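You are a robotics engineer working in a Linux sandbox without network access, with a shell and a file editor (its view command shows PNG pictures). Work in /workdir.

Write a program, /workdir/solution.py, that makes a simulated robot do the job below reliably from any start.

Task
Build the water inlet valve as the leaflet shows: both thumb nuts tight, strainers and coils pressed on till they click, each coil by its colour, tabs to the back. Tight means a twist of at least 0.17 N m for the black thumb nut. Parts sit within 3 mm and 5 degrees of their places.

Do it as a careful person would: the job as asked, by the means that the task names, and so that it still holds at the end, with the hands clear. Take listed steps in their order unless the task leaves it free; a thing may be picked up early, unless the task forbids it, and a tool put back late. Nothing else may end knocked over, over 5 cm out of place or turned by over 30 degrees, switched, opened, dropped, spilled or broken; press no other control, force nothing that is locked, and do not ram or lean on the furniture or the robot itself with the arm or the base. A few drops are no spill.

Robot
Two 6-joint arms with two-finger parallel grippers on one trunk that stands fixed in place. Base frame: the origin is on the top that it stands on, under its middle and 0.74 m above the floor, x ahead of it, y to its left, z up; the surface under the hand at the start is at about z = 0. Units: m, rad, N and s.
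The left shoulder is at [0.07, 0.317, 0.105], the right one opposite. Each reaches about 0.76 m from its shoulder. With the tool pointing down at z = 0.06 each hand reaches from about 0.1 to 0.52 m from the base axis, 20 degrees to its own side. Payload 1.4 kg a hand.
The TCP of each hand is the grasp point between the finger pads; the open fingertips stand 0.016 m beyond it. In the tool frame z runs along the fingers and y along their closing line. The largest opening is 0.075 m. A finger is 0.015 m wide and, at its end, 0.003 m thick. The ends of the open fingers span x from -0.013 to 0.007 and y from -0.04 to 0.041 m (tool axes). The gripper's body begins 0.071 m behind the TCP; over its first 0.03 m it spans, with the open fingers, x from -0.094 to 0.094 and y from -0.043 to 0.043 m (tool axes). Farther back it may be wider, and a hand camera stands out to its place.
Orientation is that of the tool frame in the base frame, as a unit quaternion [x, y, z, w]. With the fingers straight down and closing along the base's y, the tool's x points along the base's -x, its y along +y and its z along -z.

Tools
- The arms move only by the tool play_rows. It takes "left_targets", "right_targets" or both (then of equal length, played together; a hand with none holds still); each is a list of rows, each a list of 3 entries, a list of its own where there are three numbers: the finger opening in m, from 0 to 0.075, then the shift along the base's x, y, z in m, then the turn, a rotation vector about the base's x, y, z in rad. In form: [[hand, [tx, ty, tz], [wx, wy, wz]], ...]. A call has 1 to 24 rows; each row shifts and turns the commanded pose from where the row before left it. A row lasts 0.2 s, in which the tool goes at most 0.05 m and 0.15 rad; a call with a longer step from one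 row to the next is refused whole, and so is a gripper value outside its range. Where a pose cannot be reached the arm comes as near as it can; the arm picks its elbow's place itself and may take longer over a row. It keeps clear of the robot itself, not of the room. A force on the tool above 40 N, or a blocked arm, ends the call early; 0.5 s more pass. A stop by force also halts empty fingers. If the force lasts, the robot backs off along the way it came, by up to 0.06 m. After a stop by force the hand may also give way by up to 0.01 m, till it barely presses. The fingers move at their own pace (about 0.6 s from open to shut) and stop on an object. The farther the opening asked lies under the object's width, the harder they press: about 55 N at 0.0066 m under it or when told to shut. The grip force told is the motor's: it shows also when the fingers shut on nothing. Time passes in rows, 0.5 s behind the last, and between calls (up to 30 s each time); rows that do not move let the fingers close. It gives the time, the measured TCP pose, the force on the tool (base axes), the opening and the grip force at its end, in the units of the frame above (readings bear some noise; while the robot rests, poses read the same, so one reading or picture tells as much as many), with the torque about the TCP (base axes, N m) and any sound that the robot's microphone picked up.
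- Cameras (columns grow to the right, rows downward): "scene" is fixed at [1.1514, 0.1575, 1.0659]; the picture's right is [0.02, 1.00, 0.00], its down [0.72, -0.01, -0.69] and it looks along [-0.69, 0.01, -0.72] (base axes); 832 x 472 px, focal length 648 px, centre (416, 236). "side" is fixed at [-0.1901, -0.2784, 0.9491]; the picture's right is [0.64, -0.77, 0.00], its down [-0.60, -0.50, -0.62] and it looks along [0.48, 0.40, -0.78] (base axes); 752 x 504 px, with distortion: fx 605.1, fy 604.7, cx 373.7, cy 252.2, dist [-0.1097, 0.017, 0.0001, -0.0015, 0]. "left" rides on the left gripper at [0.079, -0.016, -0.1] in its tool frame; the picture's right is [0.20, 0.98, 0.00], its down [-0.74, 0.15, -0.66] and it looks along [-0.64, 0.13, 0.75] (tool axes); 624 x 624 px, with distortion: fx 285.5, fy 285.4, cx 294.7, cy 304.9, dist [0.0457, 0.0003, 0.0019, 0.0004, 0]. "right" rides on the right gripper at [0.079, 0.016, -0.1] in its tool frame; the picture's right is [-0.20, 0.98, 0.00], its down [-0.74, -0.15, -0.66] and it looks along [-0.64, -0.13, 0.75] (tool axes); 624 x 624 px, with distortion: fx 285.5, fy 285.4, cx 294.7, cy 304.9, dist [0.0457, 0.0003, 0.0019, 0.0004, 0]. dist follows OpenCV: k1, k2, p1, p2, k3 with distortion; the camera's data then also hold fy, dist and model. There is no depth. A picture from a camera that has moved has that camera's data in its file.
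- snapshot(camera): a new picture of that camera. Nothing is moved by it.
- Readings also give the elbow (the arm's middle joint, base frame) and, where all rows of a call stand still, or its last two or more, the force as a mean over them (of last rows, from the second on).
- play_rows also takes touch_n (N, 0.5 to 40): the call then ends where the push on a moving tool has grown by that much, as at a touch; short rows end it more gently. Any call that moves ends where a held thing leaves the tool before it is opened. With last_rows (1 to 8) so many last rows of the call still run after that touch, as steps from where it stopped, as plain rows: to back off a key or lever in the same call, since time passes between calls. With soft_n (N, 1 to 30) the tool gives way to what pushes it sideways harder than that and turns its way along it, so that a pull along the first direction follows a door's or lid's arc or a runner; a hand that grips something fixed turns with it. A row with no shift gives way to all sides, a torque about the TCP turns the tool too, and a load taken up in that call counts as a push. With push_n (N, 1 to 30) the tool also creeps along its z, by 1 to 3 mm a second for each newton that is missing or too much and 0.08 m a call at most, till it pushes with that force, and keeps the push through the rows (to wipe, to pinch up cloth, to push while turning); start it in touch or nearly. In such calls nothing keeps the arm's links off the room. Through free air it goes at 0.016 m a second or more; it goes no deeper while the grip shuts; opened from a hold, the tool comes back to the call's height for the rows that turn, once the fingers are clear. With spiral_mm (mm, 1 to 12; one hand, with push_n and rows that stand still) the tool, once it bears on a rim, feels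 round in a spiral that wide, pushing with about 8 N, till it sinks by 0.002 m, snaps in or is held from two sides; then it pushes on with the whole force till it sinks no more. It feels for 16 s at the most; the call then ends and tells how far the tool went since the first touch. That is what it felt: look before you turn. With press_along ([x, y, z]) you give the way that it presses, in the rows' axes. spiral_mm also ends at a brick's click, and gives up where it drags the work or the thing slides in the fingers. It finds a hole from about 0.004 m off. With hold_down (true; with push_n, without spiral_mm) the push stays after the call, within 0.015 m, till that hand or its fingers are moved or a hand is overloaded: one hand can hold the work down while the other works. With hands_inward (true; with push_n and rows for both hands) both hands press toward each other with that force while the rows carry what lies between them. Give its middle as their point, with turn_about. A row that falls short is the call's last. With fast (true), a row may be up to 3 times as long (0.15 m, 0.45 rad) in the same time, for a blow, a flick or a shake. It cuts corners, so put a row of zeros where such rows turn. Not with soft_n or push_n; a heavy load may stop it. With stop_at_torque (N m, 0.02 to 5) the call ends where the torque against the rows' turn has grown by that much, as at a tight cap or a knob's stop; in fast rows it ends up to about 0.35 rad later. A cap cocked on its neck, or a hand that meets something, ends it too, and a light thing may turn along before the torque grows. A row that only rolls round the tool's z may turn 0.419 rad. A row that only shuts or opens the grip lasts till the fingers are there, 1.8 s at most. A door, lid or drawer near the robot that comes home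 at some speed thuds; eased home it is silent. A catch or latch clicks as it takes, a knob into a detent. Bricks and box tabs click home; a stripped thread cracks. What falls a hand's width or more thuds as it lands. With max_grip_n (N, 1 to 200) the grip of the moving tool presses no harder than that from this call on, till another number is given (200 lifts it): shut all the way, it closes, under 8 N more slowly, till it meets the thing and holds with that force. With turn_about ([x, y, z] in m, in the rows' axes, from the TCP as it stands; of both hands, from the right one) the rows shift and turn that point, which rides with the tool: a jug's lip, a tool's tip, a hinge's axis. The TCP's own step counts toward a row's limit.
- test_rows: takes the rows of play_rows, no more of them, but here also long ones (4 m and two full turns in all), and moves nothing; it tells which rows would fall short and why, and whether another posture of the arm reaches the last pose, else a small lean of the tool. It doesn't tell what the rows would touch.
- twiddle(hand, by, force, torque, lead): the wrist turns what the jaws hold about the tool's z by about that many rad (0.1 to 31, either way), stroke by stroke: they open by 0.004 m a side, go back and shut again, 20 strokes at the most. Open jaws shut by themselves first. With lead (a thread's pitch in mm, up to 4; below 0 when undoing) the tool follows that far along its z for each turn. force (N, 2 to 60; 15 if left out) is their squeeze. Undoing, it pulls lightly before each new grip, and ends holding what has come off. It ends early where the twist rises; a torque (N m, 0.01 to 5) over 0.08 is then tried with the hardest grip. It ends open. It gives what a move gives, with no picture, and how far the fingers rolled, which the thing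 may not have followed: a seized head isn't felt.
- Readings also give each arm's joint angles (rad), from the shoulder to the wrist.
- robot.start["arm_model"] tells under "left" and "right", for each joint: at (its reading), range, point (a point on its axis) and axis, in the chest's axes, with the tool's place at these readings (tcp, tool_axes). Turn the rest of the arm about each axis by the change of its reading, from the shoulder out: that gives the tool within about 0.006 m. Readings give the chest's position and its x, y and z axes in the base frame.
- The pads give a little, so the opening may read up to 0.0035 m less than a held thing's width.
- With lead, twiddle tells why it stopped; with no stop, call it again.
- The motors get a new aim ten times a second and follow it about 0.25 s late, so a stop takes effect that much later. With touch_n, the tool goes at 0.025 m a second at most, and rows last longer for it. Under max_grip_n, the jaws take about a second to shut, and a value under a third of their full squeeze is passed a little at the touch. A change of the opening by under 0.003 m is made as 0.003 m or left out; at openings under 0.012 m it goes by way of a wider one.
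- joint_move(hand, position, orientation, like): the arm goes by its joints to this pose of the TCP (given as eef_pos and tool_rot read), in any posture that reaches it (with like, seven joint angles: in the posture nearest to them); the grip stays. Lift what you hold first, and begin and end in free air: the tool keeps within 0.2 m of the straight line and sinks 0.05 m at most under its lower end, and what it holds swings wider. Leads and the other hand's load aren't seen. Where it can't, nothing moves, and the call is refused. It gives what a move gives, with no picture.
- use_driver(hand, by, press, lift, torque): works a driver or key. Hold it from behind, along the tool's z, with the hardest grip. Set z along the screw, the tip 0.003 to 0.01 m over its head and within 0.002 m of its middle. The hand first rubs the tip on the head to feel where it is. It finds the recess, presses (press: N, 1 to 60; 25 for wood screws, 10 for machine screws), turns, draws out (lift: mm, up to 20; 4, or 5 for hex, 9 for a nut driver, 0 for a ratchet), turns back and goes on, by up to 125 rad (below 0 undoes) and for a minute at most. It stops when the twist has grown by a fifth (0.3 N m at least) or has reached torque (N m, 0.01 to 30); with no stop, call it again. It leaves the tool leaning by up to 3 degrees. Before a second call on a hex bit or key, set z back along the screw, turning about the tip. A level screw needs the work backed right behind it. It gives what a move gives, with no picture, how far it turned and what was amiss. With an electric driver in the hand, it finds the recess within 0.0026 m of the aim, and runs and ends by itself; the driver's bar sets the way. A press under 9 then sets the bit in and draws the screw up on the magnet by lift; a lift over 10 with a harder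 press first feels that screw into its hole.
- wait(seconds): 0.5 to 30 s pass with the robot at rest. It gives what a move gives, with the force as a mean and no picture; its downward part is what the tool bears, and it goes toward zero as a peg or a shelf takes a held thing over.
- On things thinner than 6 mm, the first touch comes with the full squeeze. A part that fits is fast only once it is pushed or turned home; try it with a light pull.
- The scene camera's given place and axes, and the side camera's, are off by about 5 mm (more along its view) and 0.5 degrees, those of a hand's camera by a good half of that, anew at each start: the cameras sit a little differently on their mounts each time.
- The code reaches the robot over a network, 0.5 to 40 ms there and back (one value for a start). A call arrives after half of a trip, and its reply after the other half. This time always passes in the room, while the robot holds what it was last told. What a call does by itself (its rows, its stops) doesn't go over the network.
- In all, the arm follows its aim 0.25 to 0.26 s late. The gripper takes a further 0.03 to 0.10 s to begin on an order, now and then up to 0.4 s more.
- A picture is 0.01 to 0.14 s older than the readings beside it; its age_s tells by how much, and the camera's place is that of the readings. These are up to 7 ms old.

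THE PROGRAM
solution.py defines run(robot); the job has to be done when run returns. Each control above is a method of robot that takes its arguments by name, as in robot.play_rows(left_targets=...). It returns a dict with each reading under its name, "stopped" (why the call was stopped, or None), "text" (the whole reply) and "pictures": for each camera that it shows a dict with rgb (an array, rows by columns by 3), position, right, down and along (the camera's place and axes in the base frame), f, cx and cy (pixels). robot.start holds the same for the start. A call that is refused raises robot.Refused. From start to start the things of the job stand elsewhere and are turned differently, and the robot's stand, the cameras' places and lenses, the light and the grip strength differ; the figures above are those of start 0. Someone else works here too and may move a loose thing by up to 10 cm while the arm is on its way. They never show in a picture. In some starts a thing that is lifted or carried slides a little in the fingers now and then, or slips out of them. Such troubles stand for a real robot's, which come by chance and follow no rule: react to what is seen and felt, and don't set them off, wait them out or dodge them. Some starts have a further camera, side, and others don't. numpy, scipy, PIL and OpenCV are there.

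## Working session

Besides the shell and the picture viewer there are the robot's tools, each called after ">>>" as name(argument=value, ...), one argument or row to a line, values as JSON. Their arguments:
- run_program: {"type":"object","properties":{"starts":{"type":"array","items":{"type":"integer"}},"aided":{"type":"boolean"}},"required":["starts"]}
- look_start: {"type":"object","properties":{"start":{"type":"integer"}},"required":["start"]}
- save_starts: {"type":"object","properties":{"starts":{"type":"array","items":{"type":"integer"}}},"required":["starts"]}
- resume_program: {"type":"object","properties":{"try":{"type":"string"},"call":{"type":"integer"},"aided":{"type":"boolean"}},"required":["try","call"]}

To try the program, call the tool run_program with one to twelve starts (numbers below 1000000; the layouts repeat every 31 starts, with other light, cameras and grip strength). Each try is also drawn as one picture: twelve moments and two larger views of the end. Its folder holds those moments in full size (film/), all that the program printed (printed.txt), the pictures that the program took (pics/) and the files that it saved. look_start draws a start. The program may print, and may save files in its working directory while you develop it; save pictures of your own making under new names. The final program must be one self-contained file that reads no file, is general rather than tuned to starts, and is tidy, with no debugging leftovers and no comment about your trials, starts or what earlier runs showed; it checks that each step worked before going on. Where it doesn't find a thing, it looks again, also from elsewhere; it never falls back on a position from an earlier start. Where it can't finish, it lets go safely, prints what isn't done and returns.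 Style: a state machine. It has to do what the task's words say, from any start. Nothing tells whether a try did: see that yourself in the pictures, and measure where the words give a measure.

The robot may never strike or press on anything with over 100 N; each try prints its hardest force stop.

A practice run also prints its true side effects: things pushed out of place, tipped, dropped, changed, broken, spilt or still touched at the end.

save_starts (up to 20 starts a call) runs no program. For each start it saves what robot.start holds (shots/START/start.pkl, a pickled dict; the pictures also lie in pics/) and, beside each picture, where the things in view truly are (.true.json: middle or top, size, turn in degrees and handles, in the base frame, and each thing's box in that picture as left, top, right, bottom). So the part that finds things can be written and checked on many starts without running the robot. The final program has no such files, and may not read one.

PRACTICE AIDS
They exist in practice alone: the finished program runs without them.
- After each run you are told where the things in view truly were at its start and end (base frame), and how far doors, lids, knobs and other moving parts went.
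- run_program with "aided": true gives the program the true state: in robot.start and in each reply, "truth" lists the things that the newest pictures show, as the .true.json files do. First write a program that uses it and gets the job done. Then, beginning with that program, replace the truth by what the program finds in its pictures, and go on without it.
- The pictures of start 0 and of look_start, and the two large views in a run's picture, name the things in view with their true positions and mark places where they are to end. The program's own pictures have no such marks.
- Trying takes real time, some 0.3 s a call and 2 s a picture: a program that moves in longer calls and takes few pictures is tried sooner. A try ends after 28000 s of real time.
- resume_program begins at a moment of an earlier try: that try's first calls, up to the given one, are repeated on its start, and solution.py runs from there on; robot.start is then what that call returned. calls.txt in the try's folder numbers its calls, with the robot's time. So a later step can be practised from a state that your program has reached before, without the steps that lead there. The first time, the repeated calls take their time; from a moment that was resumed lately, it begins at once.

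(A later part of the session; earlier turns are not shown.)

>>> run_program(
  starts=[71,47,36,26,35,73,62,33],
  aided=true,
)

```text
start 71: the program ran to its end; ended at 567 s after 392 calls; force stops 0; side effects: valve diaphragm is still touched; picture: runs/023_start71/film.png
truly, at the start (base frame, m): valve body middle [0.232, -0.053, 0.033], turned 178.0 degrees; diaphragm middle [0.121, 0.362, 0.007], turned 71.0 degrees; guide tube middle [0.276, 0.28, 0.027], turned -90.0 degrees; diaphragm middle [0.109, 0.186, 0.007], turned -159.0 degrees; guide tube middle [0.276, 0.21, 0.027], turned -90.0 degrees; diaphragm middle [0.206, 0.14, 0.011], turned -90.0 degrees; guide tube middle [0.276, 0.14, 0.027], turned -90.0 degrees; clamp plate middle [0.304, -0.35, 0.018], turned -90.0 degrees; black thumb nut middle [0.371, -0.29, 0.011], turned -90.0 degrees; strainer middle [0.346, 0.225, 0.013], turned -90.0 degrees; black thumb nut middle [0.371, -0.37, 0.011], turned -90.0 degrees; strainer middle [0.346, 0.155, 0.013], turned -90.0 degrees; red coil middle [0.208, -0.378, 0.019], turned -126.0 degrees; white coil middle [0.226, -0.453, 0.019], turned 125.0 degrees; blue coil middle [0.21, -0.278, 0.019], turned -90.0 degrees; coil tray middle [0.284, -0.35, 0.008], turned -90.0 degrees
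truly, at the end (base frame, m): valve body middle [0.232, -0.053, 0.033], turned 178.0 degrees; diaphragm middle [0.121, 0.362, 0.007], turned 71.0 degrees; guide tube middle [0.276, 0.28, 0.027], turned -90.0 degrees; diaphragm middle [0.299, -0.453, 0.138], turned 173.0 degrees; guide tube middle [0.276, 0.21, 0.027], turned -90.0 degrees; diaphragm middle [0.277, -0.069, 0.04], turned -152.0 degrees; guide tube middle [0.276, 0.14, 0.027], turned -90.0 degrees; clamp plate middle [0.304, -0.35, 0.018], turned -90.0 degrees; black thumb nut middle [0.371, -0.29, 0.011], turned -90.0 degrees; strainer middle [0.346, 0.225, 0.013], turned -90.0 degrees; black thumb nut middle [0.371, -0.37, 0.011], turned -90.0 degrees; strainer middle [0.346, 0.155, 0.013], turned -90.0 degrees; red coil middle [0.208, -0.378, 0.019], turned -126.0 degrees; white coil middle [0.226, -0.453, 0.019], turned 125.0 degrees; blue coil middle [0.21, -0.278, 0.019], turned -90.0 degrees; coil tray middle [0.284, -0.35, 0.008], turned -90.0 degrees
Setback: the diaphragm at -46 mm is not home.
Setback: the diaphragm has swung in the fingers.
Setback: the diaphragm has swung in the fingers.
Setback: the fingers did not close on the diaphragm.
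Setback: the fingers did not close on the diaphragm.
Setback: the fingers did not close on the diaphragm.
Setback: the fingers did not close on the diaphragm.
Not done: diaphragm at +0 mm, diaphragm at +46 mm, guide tube at -46 mm, guide tube at +0 mm, guide tube at +46 mm, clamp plate at +0 mm, thumb nut at -88 mm, thumb nut at +88 mm, strainer at -23 mm, strainer at +23 mm, red coil at -46 mm, white coil at +0 mm, blue coil at +46 mm.

start 47: the program ran to its end; ended at 1903 s after 1371 calls; force stops 0; side effects: none; picture: runs/023_start47/film.png
truly, at the start (base frame, m): valve body middle [0.252, 0.184, 0.033], turned 150.0 degrees; diaphragm middle [0.245, 0.463, 0.011], turned 133.0 degrees; guide tube middle [0.326, 0.53, 0.027], turned -90.0 degrees; diaphragm middle [0.182, 0.509, 0.007], turned -35.0 degrees; guide tube middle [0.326, 0.46, 0.027], turned -90.0 degrees; diaphragm middle [0.256, 0.39, 0.011], turned -90.0 degrees; guide tube middle [0.326, 0.39, 0.027], turned -90.0 degrees; clamp plate middle [0.354, -0.1, 0.018], turned -90.0 degrees; black thumb nut middle [0.421, -0.04, 0.011], turned -90.0 degrees; strainer middle [0.396, 0.475, 0.013], turned -90.0 degrees; black thumb nut middle [0.421, -0.12, 0.011], turned -90.0 degrees; strainer middle [0.396, 0.405, 0.013], turned -90.0 degrees; red coil middle [0.234, -0.079, 0.019], turned -3.0 degrees; white coil middle [0.269, -0.185, 0.019], turned 17.0 degrees; blue coil middle [0.26, -0.028, 0.019], turned -90.0 degrees; coil tray middle [0.334, -0.1, 0.008], turned -90.0 degrees
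truly, at the end (base frame, m): valve body middle [0.252, 0.184, 0.033], turned 150.0 degrees; diaphragm middle [0.205, 0.195, 0.04], turned -33.0 degrees; guide tube middle [0.205, 0.195, 0.06], turned 103.0 degrees; diaphragm middle [0.245, 0.173, 0.04], turned 28.0 degrees; guide tube middle [0.245, 0.172, 0.06], turned 123.0 degrees; diaphragm middle [0.285, 0.15, 0.04], turned 123.0 degrees; guide tube middle [0.285, 0.15, 0.06], turned 137.0 degrees; clamp plate middle [0.246, 0.172, 0.053], turned -29.0 degrees; black thumb nut middle [0.321, 0.129, 0.061], turned 49.0 degrees; strainer middle [0.246, 0.221, 0.034], turned -58.0 degrees; black thumb nut middle [0.168, 0.216, 0.061], turned -70.0 degrees; strainer middle [0.286, 0.198, 0.034], turned -42.0 degrees; red coil middle [0.283, 0.146, 0.07], turned 150.0 degrees; white coil middle [0.243, 0.169, 0.07], turned 150.0 degrees; blue coil middle [0.203, 0.192, 0.07], turned 151.0 degrees; seal tray middle [0.334, 0.46, 0.007], turned -90.0 degrees
Setback: the guide tube at -46 mm does not go in.
Setback: the thumb nut is no longer where it was.
The valve is built.

start 36: the program ran to its end; ended at 1809 s after 1257 calls; force stops 0; side effects: none; picture: runs/023_start36/film.png
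truly, at the start (base frame, m): valve body middle [0.253, 0.169, 0.033], turned -21.0 degrees; diaphragm middle [0.145, 0.628, 0.007], turned 139.0 degrees; guide tube middle [0.326, 0.53, 0.027], turned -90.0 degrees; diaphragm middle [0.257, 0.551, 0.011], turned 29.0 degrees; guide tube middle [0.326, 0.46, 0.027], turned -90.0 degrees; diaphragm middle [0.256, 0.39, 0.011], turned -90.0 degrees; guide tube middle [0.326, 0.39, 0.027], turned -90.0 degrees; clamp plate middle [0.354, -0.1, 0.018], turned -90.0 degrees; black thumb nut middle [0.421, -0.04, 0.011], turned -90.0 degrees; strainer middle [0.396, 0.475, 0.013], turned -90.0 degrees; black thumb nut middle [0.421, -0.12, 0.011], turned -90.0 degrees; strainer middle [0.396, 0.405, 0.013], turned -90.0 degrees; red coil middle [0.251, -0.084, 0.019], turned 123.0 degrees; white coil middle [0.217, -0.183, 0.02], turned 147.0 degrees; blue coil middle [0.259, -0.028, 0.019], turned -90.0 degrees; seal tray middle [0.334, 0.46, 0.007], turned -90.0 degrees
truly, at the end (base frame, m): valve body middle [0.266, 0.184, 0.033], turned -10.0 degrees; diaphragm middle [0.313, 0.19, 0.04], turned -38.0 degrees; guide tube middle [0.313, 0.189, 0.06], turned 125.0 degrees; diaphragm middle [0.268, 0.197, 0.04], turned -132.0 degrees; guide tube middle [0.268, 0.198, 0.06], turned 140.0 degrees; diaphragm middle [0.223, 0.205, 0.04], turned 115.0 degrees; guide tube middle [0.223, 0.206, 0.06], turned 147.0 degrees; clamp plate middle [0.269, 0.198, 0.053], turned -11.0 degrees; black thumb nut middle [0.182, 0.214, 0.061], turned -67.0 degrees; strainer middle [0.283, 0.151, 0.034], turned 140.0 degrees; black thumb nut middle [0.355, 0.182, 0.061], turned -53.0 degrees; strainer middle [0.238, 0.159, 0.034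], turned 156.0 degrees; red coil middle [0.224, 0.209, 0.07], turned -10.0 degrees; white coil middle [0.269, 0.201, 0.07], turned -10.0 degrees; blue coil middle [0.314, 0.193, 0.07], turned -10.0 degrees; seal tray middle [0.334, 0.46, 0.007], turned -90.0 degrees
Setback: the diaphragm is no longer where it was.
Setback: the thumb nut slipped out of the fingers.
The valve is built.

start 26: the program ran to its end; ended at 1085 s after 940 calls; force stops 0; side effects: none; picture: runs/023_start26/film.png
truly, at the start (base frame, m): valve body middle [0.237, -0.044, 0.033], turned -159.0 degrees; diaphragm middle [0.129, 0.366, 0.007], turned -78.0 degrees; guide tube middle [0.276, 0.28, 0.027], turned -90.0 degrees; diaphragm middle [0.134, 0.204, 0.007], turned -117.0 degrees; guide tube middle [0.276, 0.21, 0.027], turned -90.0 degrees; diaphragm middle [0.206, 0.14, 0.011], turned -90.0 degrees; guide tube middle [0.276, 0.14, 0.027], turned -90.0 degrees; clamp plate middle [0.304, -0.35, 0.018], turned -90.0 degrees; black thumb nut middle [0.371, -0.29, 0.011], turned -90.0 degrees; strainer middle [0.346, 0.225, 0.013], turned -90.0 degrees; black thumb nut middle [0.371, -0.37, 0.011], turned -90.0 degrees; strainer middle [0.346, 0.155, 0.013], turned -90.0 degrees; red coil middle [0.22, -0.344, 0.019], turned 40.0 degrees; white coil middle [0.173, -0.407, 0.019], turned 90.0 degrees; blue coil middle [0.21, -0.278, 0.019], turned -90.0 degrees; coil tray middle [0.284, -0.35, 0.008], turned -90.0 degrees
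truly, at the end (base frame, m): valve body middle [0.237, -0.044, 0.033], turned -159.0 degrees; diaphragm middle [0.199, -0.073, 0.04], turned 124.0 degrees; guide tube middle [0.199, -0.073, 0.06], turned -69.0 degrees; diaphragm middle [0.242, -0.057, 0.04], turned -97.0 degrees; guide tube middle [0.242, -0.057, 0.06], turned -70.0 degrees; diaphragm middle [0.285, -0.041, 0.04], turned -159.0 degrees; guide tube middle [0.285, -0.041, 0.06], turned -160.0 degrees; clamp plate middle [0.241, -0.057, 0.053], turned 21.0 degrees; black thumb nut middle [0.14, 0.036, 0.007], turned -90.0 degrees; strainer middle [0.35, 0.219, 0.013], turned -90.0 degrees; black thumb nut middle [0.258, -0.143, 0.007], turned -60.0 degrees; strainer middle [0.349, 0.149, 0.013], turned -91.0 degrees; red coil middle [0.22, -0.344, 0.019], turned 40.0 degrees; white coil middle [0.174, -0.407, 0.019], turned 90.0 degrees; blue coil middle [0.21, -0.278, 0.019], turned -90.0 degrees; coil tray middle [0.284, -0.35, 0.008], turned -90.0 degrees
Setback: the fingers did not close on the diaphragm.
Setback: the left arm was stopped on its way.
Setback: the diaphragm is no longer where it was.
Setback: the valve is not where it was.
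Setback: the valve is not where it was.
Setback: the valve is not where it was.
Setback: the valve is not where it was.
Setback: something is in the way of the thumb nut.
Setback: the valve is not where it was.
Not done: thumb nut at -88 mm, thumb nut at +88 mm, strainer at -23 mm, strainer at +23 mm, red coil at -46 mm, white coil at +0 mm, blue coil at +46 mm.

start 35: the program ran to its end; ended at 1713 s after 1186 calls; force stops 0; side effects: none; picture: runs/023_start35/film.png
truly, at the start (base frame, m): valve body middle [0.271, 0.192, 0.033], turned 5.0 degrees; diaphragm middle [0.137, 0.639, 0.007], turned 152.0 degrees; guide tube middle [0.326, 0.53, 0.027], turned -90.0 degrees; diaphragm middle [0.238, 0.548, 0.011], turned -157.0 degrees; guide tube middle [0.326, 0.46, 0.027], turned -90.0 degrees; diaphragm middle [0.256, 0.39, 0.011], turned -90.0 degrees; guide tube middle [0.326, 0.39, 0.027], turned -90.0 degrees; clamp plate middle [0.354, -0.1, 0.018], turned -90.0 degrees; black thumb nut middle [0.421, -0.04, 0.011], turned -90.0 degrees; strainer middle [0.396, 0.475, 0.013], turned -90.0 degrees; black thumb nut middle [0.421, -0.12, 0.011], turned -90.0 degrees; strainer middle [0.396, 0.405, 0.013], turned -90.0 degrees; red coil middle [0.228, -0.091, 0.019], turned -60.0 degrees; white coil middle [0.247, -0.151, 0.019], turned 116.0 degrees; blue coil middle [0.26, -0.028, 0.019], turned -90.0 degrees; seal tray middle [0.334, 0.46, 0.007], turned -90.0 degrees
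truly, at the end (base frame, m): valve body middle [0.271, 0.193, 0.033], turned 6.0 degrees; diaphragm middle [0.315, 0.211, 0.04], turned -7.0 degrees; guide tube middle [0.315, 0.211, 0.06], turned 141.0 degrees; diaphragm middle [0.269, 0.206, 0.04], turned 58.0 degrees; guide tube middle [0.27, 0.206, 0.06], turned 156.0 degrees; diaphragm middle [0.224, 0.201, 0.04], turned 153.0 degrees; guide tube middle [0.224, 0.202, 0.06], turned 165.0 degrees; clamp plate middle [0.269, 0.207, 0.053], turned 5.0 degrees; black thumb nut middle [0.182, 0.198, 0.061], turned -47.0 degrees; strainer middle [0.296, 0.166, 0.034], turned 156.0 degrees; black thumb nut middle [0.357, 0.215, 0.061], turned -80.0 degrees; strainer middle [0.251, 0.161, 0.034], turned 171.0 degrees; red coil middle [0.223, 0.206, 0.07], turned 6.0 degrees; white coil middle [0.269, 0.21, 0.07], turned 6.0 degrees; blue coil middle [0.315, 0.214, 0.07], turned 6.0 degrees; seal tray middle [0.334, 0.46, 0.007], turned -90.0 degrees
Setback: the diaphragm at -46 mm is not home.
Setback: the thumb nut is no longer where it was.
Setback: the thumb nut is no longer where it was.
Setback: the valve is not where it was.
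The valve is built.

start 73: the program ran to its end; ended at 1710 s after 1176 calls; force stops 0; side effects: none; picture: runs/023_start73/film.png
truly, at the start (base frame, m): valve body middle [0.241, 0.197, 0.033], turned 24.0 degrees; diaphragm middle [0.223, 0.528, 0.011], turned -143.0 degrees; guide tube middle [0.326, 0.53, 0.027], turned -90.0 degrees; diaphragm middle [0.256, 0.46, 0.011], turned -90.0 degrees; guide tube middle [0.326, 0.46, 0.027], turned -90.0 degrees; diaphragm middle [0.256, 0.39, 0.011], turned -90.0 degrees; guide tube middle [0.326, 0.39, 0.027], turned -90.0 degrees; clamp plate middle [0.354, -0.1, 0.018], turned -90.0 degrees; black thumb nut middle [0.421, -0.04, 0.011], turned -90.0 degrees; strainer middle [0.396, 0.475, 0.013], turned -90.0 degrees; black thumb nut middle [0.421, -0.12, 0.011], turned -90.0 degrees; strainer middle [0.396, 0.405, 0.013], turned -90.0 degrees; red coil middle [0.26, -0.1, 0.019], turned -90.0 degrees; white coil middle [0.26, -0.172, 0.019], turned -90.0 degrees; blue coil middle [0.26, -0.028, 0.019], turned -90.0 degrees; coil tray middle [0.334, -0.1, 0.008], turned -90.0 degrees
truly, at the end (base frame, m): valve body middle [0.241, 0.197, 0.033], turned 25.0 degrees; diaphragm middle [0.276, 0.229, 0.04], turned 121.0 degrees; guide tube middle [0.277, 0.229, 0.06], turned 159.0 degrees; diaphragm middle [0.234, 0.21, 0.04], turned 160.0 degrees; guide tube middle [0.235, 0.21, 0.06], turned 176.0 degrees; diaphragm middle [0.193, 0.191, 0.04], turned 174.0 degrees; guide tube middle [0.193, 0.191, 0.06], turned -170.0 degrees; clamp plate middle [0.234, 0.21, 0.053], turned 24.0 degrees; black thumb nut middle [0.155, 0.174, 0.061], turned -27.0 degrees; strainer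 middle [0.274, 0.181, 0.034], turned 175.0 degrees; black thumb nut middle [0.315, 0.247, 0.061], turned -48.0 degrees; strainer middle [0.232, 0.161, 0.034], turned -169.0 degrees; red coil middle [0.191, 0.194, 0.07], turned 25.0 degrees; white coil middle [0.233, 0.213, 0.07], turned 25.0 degrees; blue coil middle [0.275, 0.232, 0.07], turned 25.0 degrees; seal tray middle [0.334, 0.46, 0.007], turned -90.0 degrees
Setback: the diaphragm at -46 mm is not home.
Setback: the diaphragm is no longer where it was.
Setback: something is in the way of the clamp plate.
Setback: the strainer at -23 mm does not click.
Setback: the strainer at -23 mm does not click.
The valve is built.

start 62: the program ran to its end; ended at 2438 s after 1667 calls; force stops 0; side effects: none; picture: runs/023_start62/film.png
truly, at the start (base frame, m): valve body middle [0.334, 0.183, 0.033], turned -162.0 degrees; diaphragm middle [0.167, 0.442, 0.007], turned 27.0 degrees; guide tube middle [0.326, 0.53, 0.027], turned -90.0 degrees; diaphragm middle [0.164, 0.538, 0.007], turned -103.0 degrees; guide tube middle [0.326, 0.46, 0.027], turned -90.0 degrees; diaphragm middle [0.256, 0.39, 0.011], turned -90.0 degrees; guide tube middle [0.326, 0.39, 0.027], turned -90.0 degrees; clamp plate middle [0.349, -0.1, 0.018], turned -89.0 degrees; black thumb nut middle [0.414, -0.039, 0.011], turned -89.0 degrees; strainer middle [0.396, 0.475, 0.013], turned -90.0 degrees; black thumb nut middle [0.416, -0.119, 0.011], turned -89.0 degrees; strainer middle [0.396, 0.405, 0.013], turned -90.0 degrees; red coil middle [0.254, -0.103, 0.019], turned -89.0 degrees; white coil middle [0.262, -0.185, 0.019], turned -142.0 degrees; blue coil middle [0.253, -0.031, 0.019], turned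 -89.0 degrees; seal tray middle [0.334, 0.46, 0.007], turned -90.0 degrees
truly, at the end (base frame, m): valve body middle [0.334, 0.183, 0.033], turned -162.0 degrees; diaphragm middle [0.382, 0.184, 0.04], turned -61.0 degrees; guide tube middle [0.295, 0.156, 0.06], turned 152.0 degrees; guide tube middle [0.338, 0.171, 0.06], turned 169.0 degrees; diaphragm middle [0.337, 0.17, 0.04], turned 169.0 degrees; guide tube middle [0.381, 0.184, 0.06], turned -176.0 degrees; clamp plate middle [0.338, 0.17, 0.053], turned 19.0 degrees; black thumb nut middle [0.422, 0.197, 0.061], turned -35.0 degrees; strainer middle [0.346, 0.218, 0.034], turned -26.0 degrees; black thumb nut middle [0.254, 0.142, 0.061], turned -75.0 degrees; strainer middle [0.303, 0.203, 0.034], turned -23.0 degrees; red coil middle [0.383, 0.181, 0.07], turned -161.0 degrees; white coil middle [0.262, -0.185, 0.019], turned -142.0 degrees; blue coil middle [0.253, -0.031, 0.019], turned -89.0 degrees; seal tray middle [0.334, 0.46, 0.007], turned -90.0 degrees; coil tray middle [0.329, -0.101, 0.008], turned -89.0 degrees
Setback: the diaphragm at +0 mm is not home.
Setback: something is in the way of the clamp plate.
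Setback: something is in the way of the clamp plate.
Setback: the thumb nut is no longer where it was.
Setback: the thumb nut is no longer where it was.
Setback: the thumb nut is no longer where it was.
Setback: the thumb nut is no longer where it was.
Setback: the strainer at -23 mm does not click.
Setback: the strainer at -23 mm does not click.
Setback: the valve is not where it was.
Setback: the valve is not where it was.
Setback: the fingers did not get round the white coil.
Setback: no white coil is to be seen.
Setback: no white coil is to be seen.
Setback: no white coil is to be seen.
Setback: no white coil is to be seen.
Setback: no white coil is to be seen.
Not done: white coil at +0 mm, blue coil at +46 mm.

start 33: the program ran to its end; ended at 1562 s after 1113 calls; force stops 0; side effects: none; picture: runs/023_start33/film.png
truly, at the start (base frame, m): valve body middle [0.261, -0.078, 0.033], turned 34.0 degrees; diaphragm middle [0.161, 0.357, 0.007], turned -80.0 degrees; guide tube middle [0.276, 0.28, 0.027], turned -90.0 degrees; diaphragm middle [0.208, 0.379, 0.007], turned 167.0 degrees; guide tube middle [0.276, 0.21, 0.027], turned -90.0 degrees; diaphragm middle [0.206, 0.14, 0.011], turned -90.0 degrees; guide tube middle [0.276, 0.14, 0.027], turned -90.0 degrees; clamp plate middle [0.304, -0.35, 0.018], turned -90.0 degrees; black thumb nut middle [0.371, -0.29, 0.011], turned -90.0 degrees; strainer middle [0.346, 0.225, 0.013], turned -90.0 degrees; black thumb nut middle [0.371, -0.37, 0.011], turned -90.0 degrees; strainer middle [0.346, 0.155, 0.013], turned -90.0 degrees; red coil middle [0.149, -0.4, 0.02], turned 150.0 degrees; white coil middle [0.222, -0.447, 0.019], turned -108.0 degrees; blue coil middle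 [0.21, -0.278, 0.019], turned -90.0 degrees; coil tray middle [0.284, -0.35, 0.008], turned -90.0 degrees
truly, at the end (base frame, m): valve body middle [0.25, -0.046, 0.033], turned 51.0 degrees; guide tube middle [0.268, -0.002, 0.06], turned -102.0 degrees; diaphragm middle [0.268, -0.001, 0.04], turned 127.0 degrees; guide tube middle [0.239, -0.037, 0.06], turned -84.0 degrees; diaphragm middle [0.211, -0.074, 0.04], turned -135.0 degrees; guide tube middle [0.21, -0.073, 0.06], turned 81.0 degrees; clamp plate middle [0.238, -0.038, 0.053], turned 51.0 degrees; black thumb nut middle [0.184, -0.106, 0.061], turned 20.0 degrees; strainer middle [0.346, 0.225, 0.013], turned -90.0 degrees; black thumb nut middle [0.16, 0.002, 0.007], turned 0.0 degrees; strainer middle [0.346, 0.155, 0.013], turned -90.0 degrees; red coil middle [0.149, -0.4, 0.02], turned 150.0 degrees; white coil middle [0.222, -0.447, 0.019], turned -108.0 degrees; blue coil middle [0.21, -0.278, 0.019], turned -90.0 degrees; coil tray middle [0.284, -0.35, 0.008], turned -90.0 degrees; seal tray middle [0.284, 0.21, 0.007], turned -90.0 degrees
Setback: the fingers did not get round the guide tube.
Setback: the valve is not where it was.
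Setback: the valve is not where it was.
Setback: the valve is not where it was.
Setback: the valve is not where it was.
Setback: the valve is not where it was.
Setback: the valve is not where it was.
Not done: thumb nut at -88 mm, thumb nut at +88 mm, strainer at -23 mm, strainer at +23 mm, red coil at -46 mm, white coil at +0 mm, blue coil at +46 mm.
```

```bash
cd /workdir && ls && wc -l src/*.py dev.py && cat lg.sh && ls -d */023* 023* 2>/dev/null
```

```text
a.txt
b.txt
body.pkl
cal.pkl
cal6.pkl
calls.py
cheat.py
crop.py
det.pkl
dev.py
ed.py
exp
hy.pkl
lg.sh
lib.py
mk.sh
mkresume.py
mont.py
parts.pkl
pics
plot.py
poses.pkl
rp.py
runs
shots
show.py
solution.py
src
start0
sv.py
t1.py
t10.py
t11.py
t12.py
t13.py
t14.py
t15.py
t16.py
t17.py
t18.py
t19.py
t2.py
t20.py
t21.py
t22.py
t23.py
t24.py
t25.py
t26.py
t27.py
t28.py
t29.py
t3.py
t30.py
t31.py
t32.py
t33.py
t34.py
t35.py
t36.py
t37.py
t38.py
t39.py
t4.py
t40.py
t41.py
t42.py
t43.py
t44.py
t45.py
t46.py
t47.py
t48.py
t49.py
t5.py
t6.py
t7.py
t8.py
t9.py
truth.py
v
x1.py
x2.py
x3.py
x4.py
x5.py
   96 src/a_geometry.py
  276 src/b_arm.py
  272 src/c_vision.py
  195 src/d_models.py
  149 src/e_search.py
  309 src/f_bench.py
  471 src/g_hands.py
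  214 src/h_job.py
  106 dev.py
 2088 total
#!/bin/bash
# lg.sh RUN [pattern] : condensed log
for d in runs/$1*; do echo "## $d $(stat -c %y $d/log.txt | cut -c12-19)"; grep -E "${2:-=====|SETBACK|ENTER False|TIGHTEN|Traceback|Error|^calls|stopped|heard}" $d/log.txt | cut -c1-${3:-130}; done
runs/023_start26
runs/023_start33
runs/023_start35
runs/023_start36
runs/023_start47
runs/023_start62
runs/023_start71
runs/023_start73
```

```bash
cd /workdir && cat src/h_job.py
```

```text
# --------------------------------------------------------------------------- the state machine

class Job:
    """Each state is a method that does its bit and returns the next state."""

    PATIENCE = 10  # setbacks that one step may have

    def __init__(self, robot):
        self.bench = Bench(robot)
        self.planner = Planner(self.bench)
        self.views = []
        self.seat = None       # the step at hand
        self.fittings = None   # how the builder can bring a part into that seat
        self.part = self.hand = None
        self.place = None      # where the part is put down, unless it goes straight into the seat
        self.rest = None       # where it has come to rest in the seat
        self.fastened = False
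        self.spot = None       # where a part was lost
        self.setbacks = self.rounds = 0

    def run(self):
        state = self.wake
        while state is not None:
            try:
                state = state()
            except (Setback, self.bench.robot.Refused, ArithmeticError, ValueError) as setback:
                print(f"Setback: {setback}.")
                self.setbacks += 1
                endings = [self.give_up, self.withdraw, self.report]
                state = ([self.recover] * self.PATIENCE + endings)[self.setbacks - 1]

    # Getting to know the bench.

    def wake(self):
        bench = self.bench
        for arm in bench.arms:
            bench.calibrate_mount(arm, bench.robot.start["pictures"][arm.side])
            bench.park(arm)
        return self.survey

    def survey(self):
        self.views = self.bench.survey()
        return self.calibrate

    def calibrate(self):
        bench = self.bench
        guess = find_valve(self.views, bench)
        bench.builder, bench.helper = sorted(bench.arms, key=lambda arm: apart(arm.base, guess[:3, 3]))
        bench.valve = None
        bench.valve = bench.calibrate_joints(bench.builder, guess)
        bench.calibrate_joints(bench.helper, bench.valve)
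        for view in self.views:
            view.camera = view.arm.pose(view.joints) @ view.arm.mount
        bench.trays = find_trays(self.views, bench)
        bench.parts = find_parts(self.views, bench)
        self.seat, self.setbacks = bench.seats[0], 0
        return self.choose if self.all_found() else self.search

    def all_found(self):
        return not any(self.bench.lacks(kind, self.bench.parts) for kind in KINDS)

    def search(self):
        """Looks for loose parts where one was lost and, if any is still lacking, everywhere."""
        bench, spot, self.spot = self.bench, self.spot, None
        older = bench.parts if spot is None else sorted(bench.parts, key=lambda part: -apart(part.position, spot))
        bench.note(find_parts(bench.survey(spot), bench), older)
        return self.choose if spot is None or self.all_found() else self.search

    # One step of the leaflet.

    def choose(self):
        """Picks a part for the seat at hand and the way of that part: straight in, or by a stop."""
        bench, planner = self.bench, self.planner
        self.hand = self.place = None
        self.rounds += 1
        if self.rounds > 2 * self.PATIENCE:
            return self.give_up
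        parts = [part for part in bench.parts if part.kind is self.seat.kind]
        if not parts:
            raise Setback(f"no {self.seat.kind.name} is to be seen")
        self.fittings = planner.fittings(self.seat)
        on_valve = [part for part in parts if bench.over_valve(part.position)]
        for self.part in on_valve or sorted(parts, key=lambda part: apart(part.position, bench.builder.base)):
            grasp = planner.direct(self.part, self.fittings)
            if grasp is None:
                grasp = planner.any_grasp(self.part)
                self.place = grasp and planner.staging(grasp, self.part, self.fittings)
                if self.place is None:
                    continue
            self.hand = Hand(bench, grasp)
            return self.pick
        raise Setback(f"no {self.seat.kind.name} can be brought to its seat")

    def pick(self):
        hand, part = self.hand, self.part
        self.fastened, part.doubted = False, True
        part.spurned.append(hand.grasp)
        if not hand.approach(part):
            part.doubted, part.spurned = False, []
            return self.choose
        hand.take(part)
        self.bench.parts.remove(part)
        self.rest = self.bench.valve @ self.seat.pose(0, NUT.seated + NUT.slide)
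        if part.kind is NUT and np.linalg.norm(part.position - self.rest[:3, 3] + UP * 3 * MM) < 6 * MM:
            self.rest[:2, 3] = part.position[:2]
            return self.screw
        hand.lift(fresh=True)
        return self.insert if self.place is None else self.hand_over

    def hand_over(self):
        self.bench.parts.append(Part(self.seat.kind, self.hand.set_down(self.place)))
        return self.choose

    def insert(self):
        self.rest = self.hand.insert(self.seat, self.fittings[self.hand.grasp.heading][1])
        return {"lay": self.release, "press": self.press, "screw": self.screw}[self.seat.kind.fasten]

    def press(self):
        self.fastened = self.hand.press()
        if not self.fastened:
            raise Setback(f"the {self.seat} does not click")
        return self.release

    def screw(self):
        self.fastened = self.hand.screw(self.rest)
        return self.release

    def release(self):
        self.hand.let_go()
        return self.check

    def check(self):
        if not self.is_done(self.bench.in_seat(self.seat, self.bench.picture(self.hand.arm))):
            raise Setback(f"the {self.seat} is not home")
        return self.tick_off

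    def is_done(self, T):
        return T is not None and self.seat.holds(T) and (self.fastened or self.seat.kind.fasten == "lay")

    def tick_off(self):
        self.seat.done, self.hand = True, None
        self.setbacks = self.rounds = 0
        waiting = [seat for seat in self.bench.seats if not seat.done]
        if waiting:
            self.seat = waiting[0]
            return self.choose
        return self.withdraw

    # Setbacks and endings.

    def recover(self):
        """A part that is still held gets another go, or is put down to be taken anew."""
        hand = self.hand
        if self.seat is None:
            return self.survey
        if hand is None:
            return self.search
        if hand.holding() and not self.fastened:
            hand.lift()
            return self.insert if self.place is None and self.setbacks % 2 else self.put_aside
        self.hand, self.spot = None, hand.arm.pose()[:3, 3]
        hand.let_go()
        return self.inspect if self.bench.over_valve(self.spot, 0.03) else self.search

    def put_aside(self):
        self.place = self.planner.staging(self.hand.grasp, self.part, self.fittings)
        if self.place is None:
            raise Setback(f"there is no room to put the {self.seat.kind.name} down")
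        return self.hand_over

    def inspect(self):
        """Takes a close look at the seat: its part may be home, sit askew or be missing."""
        bench, seat, kind = self.bench, self.seat, self.seat.kind
        bench.parts = [part for part in bench.parts if not bench.over_valve(part.position)]
        headings = sorted(self.fittings, key=lambda heading: self.fittings[heading][0])
        seen = None
        for heading, height in zip(headings * 2, (LOOK / 2, LOOK)):
            over = seat.pose(self.fittings[heading][1], kind.mouths[0] + kind.top - kind.tips + height)
            tool = bench.valve @ over @ Grasp(bench.builder, kind, heading).tool()
            bench.travel(bench.builder, bench.builder.reaching(tool))
            T = bench.in_seat(seat, bench.picture(bench.builder))
            if self.is_done(T):
                return self.tick_off
            seen = seen if T is None else T
        if seen is None:
            return self.search
        bench.parts.append(Part(kind, bench.valve @ seen))
        return self.choose

    def give_up(self):
        """Puts down what is held, on the bare table if there is room."""
        hand = self.hand
        if hand is not None and hand.holding() and not self.fastened:
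            hand.lift()
            self.put_aside()
            self.hand_over()
        return self.withdraw

    def withdraw(self):
        if self.hand is not None and self.hand.held is not None:
            self.hand.let_go()
        if self.bench.active is not None:
            self.bench.park(self.bench.active)
        return self.report

    def report(self):
        missing = [str(seat) for seat in self.bench.seats if not seat.done]
        print("Not done: " + ", ".join(missing) + "." if missing else "The valve is built.")


def run(robot):
    Job(robot).run()
```

```bash
cd /workdir && cat src/f_bench.py
```

```text
# ------------------------------------------------------------------ what is known about the bench

@dataclass(eq=False)
class Part:
    """A loose part where it was last seen."""
    kind: Kind
    pose: np.ndarray
    spurned: list = field(default_factory=list)  # grasps that did not work on it
    doubted: bool = False                        # it may be gone from there

    @property
    def position(self):
        return self.pose[:3, 3]

    @property
    def upright(self):
        """The pose that it would have if it were righted about where it is gripped."""
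        grip = UP * (self.kind.tips + 4 * MM)
        return standing(apply(self.pose, grip) - grip, yaw_of(self.pose))


@dataclass(eq=False)
class Seat:
    """A place on the valve for one part."""
    kind: Kind
    position: np.ndarray
    done: bool = False

    def pose(self, turn=0.0, height=None):
        """The part's pose in the valve's frame: home, or with its foot at that height."""
        return standing([*self.position[:2], self.position[2] if height is None else height], turn)

    def holds(self, T):
        """Whether a part with that pose in the valve's frame is home."""
        error = difference(self.pose(), T)
        return np.linalg.norm(error[:3]) < 2.6 * MM and np.linalg.norm(error[3:]) < 4.5 * DEG

    def __str__(self):
        return f"{self.kind.name} at {self.position[0] / MM:+.0f} mm"


class Bench:
    """The arms, the valve and the loose parts, and the looking that keeps them up to date."""

    TRAVEL = 0.135  # height of the TCP at which an empty hand clears everything

    def __init__(self, robot):
        self.robot = robot
        self.arms = [Arm(robot, side) for side in ("left", "right")]
        self.builder = self.helper = self.active = None
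        self.chance = np.random.default_rng(0)
        self.valve = None
        self.parts, self.trays, self.blocked = [], [], []
        self.seats = [Seat(kind, np.array([x * MM, y * MM, kind.seated])) for kind, x, y in LEAFLET]

    def assembly(self, also=None):
        """The valve's shape with all that has been put on it, and also with that seat's part."""
        shape = VALVE
        for seat in self.seats:
            if seat.done or seat is also:
                shape = shape.amid(seat.kind.shape, seat.position)
        return shape

    def clearance(self, points, but=None):
        """The least distance from the points to the valve, the trays' rims and the loose parts."""
        middle = points.mean(0)
        reach = np.linalg.norm(points - middle, axis=1).max() + 0.05
        things = [(self.assembly(), self.valve, 0.13)] + [(TRAY, T, 0.19) for T in self.trays]
        things += [(p.kind.shape, p.pose, p.kind.span + 0.03) for p in self.parts if p is not but]
        return min([shape.distance(apply(inv(T), points)).min() for shape, T, size in things
                    if apart(T[:3, 3], middle) < reach + size], default=1.0)

    def on_tray(self, point, margin=0.0):
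        return any(np.abs(apply(inv(T), point)[:2]).max() < 0.135 + margin for T in self.trays)

    def over_valve(self, point, margin=0.0):
        return bool((np.abs(apply(inv(self.valve), point)[:2]) < np.array([0.11, 0.054]) + margin).all())

    def in_context(self, shape, T):
        """A part's shape at the pose T; on the valve, that is in the way of the view."""
        return shape.amid(self.assembly(), apply(inv(T), self.valve[:3, 3])) if self.over_valve(T[:3, 3]) else shape

    def lacks(self, kind, parts):
        """Whether more parts of that kind are needed than are among these."""
        return sum(part.kind is kind for part in parts) < sum(s.kind is kind and not s.done for s in self.seats)

    def note(self, found, older):
        """Lists the parts just found, and then older ones as long as any are lacking."""
        self.parts = list(found)
        for old in older:
            twins = [part for part in found if apart(part.position, old.position) < 0.02]
            if twins:
                twins[0].spurned = old.spurned
            elif not old.doubted and self.lacks(old.kind, self.parts):
                self.parts.append(old)

    # Moving about.

    def park(self, arm):
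        azimuth = np.sign(arm.base[1]) * 0.6
        position = arm.base + 0.27 * np.array([np.cos(azimuth), np.sin(azimuth), 0]) + UP * 0.15
        arm.anchor()
        arm.follow(arm.route(arm.q, arm.reaching(pose(pointing_down(azimuth, 0.1), position)), self.TRAVEL))
        self.active = None

    def make_room(self, arm):
        """Only one arm at a time is away from its parking place."""
        if self.active not in (None, arm):
            self.park(self.active)

    def travel(self, arm, goal, height=TRAVEL):
        """Goes up, across and down, and comes to rest for a picture."""
        self.make_room(arm)
        self.active = arm
        arm.anchor()
        if not arm.follow(arm.route(arm.q, goal, height), still=3):
            raise Setback(f"the {arm.side} arm was stopped on its way")

    # Pictures.

    def picture(self, arm):
        view = View(self.robot.snapshot(camera=arm.side)["pictures"][arm.side])
        view.arm, view.joints, view.tool = arm, arm.link, arm.pose()
        view.camera = view.tool @ arm.mount
        view.hide(gripper_hulls(arm.gap), view.tool)
        return view

    def viewpoints(self, arm, spots):
        """A few arm postures, others each time, from which the camera shows all the spots."""
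        probe = View(self.robot.start["pictures"][arm.side])
        probe.camera = arm.mount
        probe.hide(gripper_hulls(OPEN), np.eye(4))
        around = spots + 0.022 * np.array([[1, 0, 0], [-1, 0, 0], [0, 1, 0], [0, -1, 0]])[:, None]
        options = []
        for azimuth in np.arange(-1.6, 1.6, 0.16) + self.chance.uniform(0, 0.16):
            for radius, height, lean in ((0.19, 0.15, -0.1), (0.25, 0.18, 0.02), (0.33, 0.18, 0.2)):
                for turn in (-1.3, -0.65, 0, 0.65, 1.3):
                    position = arm.base + [radius * np.cos(azimuth), radius * np.sin(azimuth), height]
                    tool = pose(pointing_down(azimuth + turn, lean), position)
                    q = arm.joints_for(tool) if apart(position, (0, 0)) > 0.19 else None
                    if q is not None and arm.chain.margin(q) > 0.05:
                        probe.camera = tool @ arm.mount
                        rays = spots - probe.camera[:3, 3]
                        steep = np.hypot(rays[:, 0], rays[:, 1]) < -1.15 * rays[:, 2]
                        options.append((azimuth, q, steep & probe.sees(probe.project(around)).all(0)))
        chosen, unseen = [], np.ones(len(spots), bool)
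        while options:
            azimuth, q, shown = options.pop(np.argmax([(shown & unseen).sum() for _, _, shown in options]))
            if (shown & unseen).sum() <= len(spots) / 500:
                break
            if arm.allows(arm.route(arm.q, q, self.TRAVEL), OPEN):
                chosen.append((azimuth, q))
                unseen &= ~shown
        return [q for _, q in sorted(chosen, key=lambda entry: entry[0] * -np.sign(arm.base[1]))]

    def survey(self, around=None, radius=0.14):
        """Pictures of all that the arms can reach, or of the ground near one point."""
        spots = np.mgrid[0:0.461:0.02, -0.75:0.751:0.02, 0.015:1].reshape(3, -1).T
        if around is not None:
            spots = spots[np.linalg.norm(spots[:, :2] - around[:2], axis=1) < radius]
        distances = np.array([np.linalg.norm(spots - arm.base, axis=1) for arm in self.arms])
        views = []
        for arm, distance in zip(self.arms, distances):
            own = spots[(distance == distances.min(0)) & (distance > 0.075) & (distance < 0.47)]
            if len(own):
                self.make_room(arm)
                arm.opening = OPEN
                for q in self.viewpoints(arm, own):
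                    self.travel(arm, q)
                    views.append(self.picture(arm))
        return views

    def calibrate_mount(self, arm, picture):
        """Finds from the fingers' outline how the camera truly sits on the gripper."""
        view, shape = View(picture), finger_shape(arm.gap)
        tool = arm.read_pose
        _, pixels, normals = shape.outline(view, tool)
        shift = best_shift(view, pixels, normals, 14)[0] / view.focal * 0.13
        mount = inv(tool) @ view.camera
        found = fit(view, shape, tool, [0.004] * 3 + [2 * MM] * 3, mount[:3, 3], (5, 4, 3, 2, 2, 1.5, 1, 1),
                    np.r_[0, 0, 0, mount[:3, :2] @ shift])
        arm.mount = arm.fingers_mount = inv(found.pose) @ view.camera if found.quality > 0.5 else mount
        return found.quality > 0.5

    def lock_valve(self, view, guess, also=None):
        """The valve's pose as this view shows it, or None.  If it isn't near the guess, the camera
        may point some degrees aside, so the outline is sought all round."""
        shape, eye = self.assembly(also), view.camera[:3, 3]
        doubt = np.array([1 * DEG] * 3 + [4 * MM] * 3)
        found = fit(view, shape, guess, doubt, widths=(4, 3, 2, 1.5, 1, 1))
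        if found.quality > 0.7 and found.count > 60:
            return found.pose
        options = []
        for turn in (-8, -4, 0, 4, 8):
            for farther in (-0.06, 0, 0.06):
                start = shifted(stepped(guess, [0, 0, turn * DEG, 0, 0, 0]), (guess[:3, 3] - eye) * farther)
                points, pixels, normals = shape.outline(view, start)
                if len(points) > 60:
                    shift, score = best_shift(view, pixels, normals, 60)
                    swing = rot(np.cross(view.ray(pixels.mean(0)), view.ray(pixels.mean(0) + shift)))
                    options.append((score, pose(swing, eye - swing @ eye) @ start))
        for _, start in sorted(options, key=lambda option: -option[0])[:5]:
            other = fit(view, shape, start, 4 * doubt, widths=(5, 4, 4, 3, 3, 2, 2, 1.5, 1, 1))
            if other.quality > found.quality and other.count > 60:
                found = other
            if found.quality > 0.75:
                break
        expected = np.linalg.norm(difference(found.pose, guess) * np.repeat([1, 0.15], 3)) < 8 * MM
        return found.pose if found.quality > (0.47 if expected else 0.58) and found.count > 60 else None

    def follow_valve(self, view, also=None):
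        """The valve's pose as this view shows it; it is also noted as where the valve now stands."""
        valve = self.lock_valve(view, self.valve, also)
        if valve is None:
            raise Setback("the valve is not where it was")
        self.valve = standing([*valve[:2, 3], 0], yaw_of(valve))
        return valve

    def in_seat(self, seat, view):
        """The pose, in the valve's frame, of the part that this view shows in or on the seat; or None."""
        kind, valve, fits = seat.kind, self.follow_valve(view, seat), []
        tilts = [np.zeros(2)] + [lean * DEG * np.array([np.cos(way), np.sin(way)])
                                 for lean in {PLATE: (), DIAPHRAGM: (10, 22)}.get(kind, (8,)) for way in ALL_ROUND[::4]]
        for height, tilt in product(np.arange(kind.seated, kind.mouths[0] + 3 * MM, 3 * MM), tilts):
            place = seat.pose(0, height)
            shape = kind.shape.amid(self.assembly(), -place[:3, 3])
            guess = valve @ stepped(place, [*tilt, 0, 0, 0, 0])
            doubt = [1.5 * DEG + np.hypot(*tilt) / 4] * 2 + [1e-4 if kind.grips is None else 5 * DEG, MM, MM, 2 * MM]
            fits.append(fit(view, shape, guess, doubt, widths=(3, 2, 2, 1.5, 1, 1)))
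        home, best = fits[0], best_of(fits)
        if home.quality > max(0.45, best.quality - 0.12) and seat.holds(inv(valve) @ home.pose):
            return inv(valve) @ home.pose
        T = inv(valve) @ best.pose
        likely = best.quality > 0.5 and T[2, 3] > kind.seated - 2 * MM and recognise(view, kind, best.pose) is kind
        return T if likely else None

    def valve_viewpoints(self, arm, target):
        """Arm postures, well apart from each other, from which the camera shows the target."""
        toward = arm.azimuth(target)
        probe = View(self.robot.start["pictures"][arm.side])
        found = []
        for radius in (0.21, 0.27, 0.33, 0.39):
            for aside in (-0.7, -0.35, 0, 0.35, 0.7):
                for turn in (-1.4, -0.9, -0.45, 0, 0.45, 0.9, 1.4):
                    for height, lean in ((0.125, 0.0), (0.17, 0.2), (0.15, 0.4), (0.2, 0.55)):
                        azimuth = toward + aside
                        position = arm.base + [radius * np.cos(azimuth), radius * np.sin(azimuth), height]
                        tool = pose(pointing_down(azimuth + turn, lean), position)
                        probe.camera = tool @ arm.mount
                        column, row = probe.project(target)
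                        if 0.17 < position[0] < 0.37 and 140 < column < 460 and 100 < row < 270:
                            q = arm.joints_for(tool)
                            if q is not None and arm.chain.margin(q) > 0.05:
                                found.append((apart(probe.camera[:3, 3], target) + 0.1 * lean, q))
        chosen = [q for _, q in sorted(found, key=lambda entry: entry[0])[:1]]
        while found and len(chosen) < 8:
            novelty = lambda entry: min(np.linalg.norm((entry[1] - q) * [2, 2, 1, 1, 1, 0.7]) for q in chosen) - entry[0]
            chosen.append(max(found, key=novelty)[1])
        return chosen

    def calibrate_joints(self, arm, guess):
        """Finds the joints' offsets from views of the valve, which lies flat and still; gives its pose."""
        sightings = []
        for count, q in enumerate(self.valve_viewpoints(arm, guess[:3, 3] + UP * 0.03)):
            self.travel(arm, q)
            view = self.picture(arm)
            seen = self.lock_valve(view, guess)
            if seen is None:
                if count > 1 and not sightings:
                    break
                continue
            sightings.append((arm.link + arm.FLEX * arm.chain.gravity(arm.link), inv(view.camera) @ seen))
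            guess, misfit = self.solve_offsets(arm, sightings, seen)
            if misfit > 5:
                sightings = sightings[-1:]
                guess, _ = self.solve_offsets(arm, sightings, seen)
            if len(sightings) == 5:
                break
        if len(sightings) < 2:
            raise Setback(f"the {arm.side} camera does not find the valve")
        if self.valve is not None:
            arm.stand = self.valve @ inv(guess) @ arm.stand
        return guess

    @staticmethod
    def solve_offsets(arm, sightings, guess):
        """Sets the arm's offsets and the camera's turn about the fingers; gives the valve's pose
        and the worst misfit in pixels."""
        marks = np.array([(x, y, z) for x in (-90, 90) for y, z in ((-50, 10), (15, 45), (50, 10))]) * MM

        def pixels(valve):
            p = apply(valve, marks)
            return 285 * p[:, :2] / p[:, 2:]

        def mount(x):
            return pose(rot(x[10:]), -UP * 10 * MM) @ shifted(arm.fingers_mount, UP * 10 * MM)

        def misfits(x):
            valve = standing(x[6:9], x[9])
            return np.array([pixels(inv(arm.chain.pose(q + x[:6]) @ mount(x)) @ valve) - pixels(seen)
                             for q, seen in sightings])

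        prior = np.r_[1e3, [25] * 5, 0, 0, 700, 0, [170] * 3]
        x = least_squares(lambda x: np.r_[0.6 * misfits(x).ravel(), prior * x],
                          np.r_[arm.offset, guess[:2, 3], 0, yaw_of(guess), 0, 0, 0], max_nfev=10).x
        arm.offset, arm.stand, arm.mount = x[:6], pose(None, -UP * x[8]), mount(x)
        return standing([x[6], x[7], 0], x[9]), np.abs(misfits(x)).max()
```

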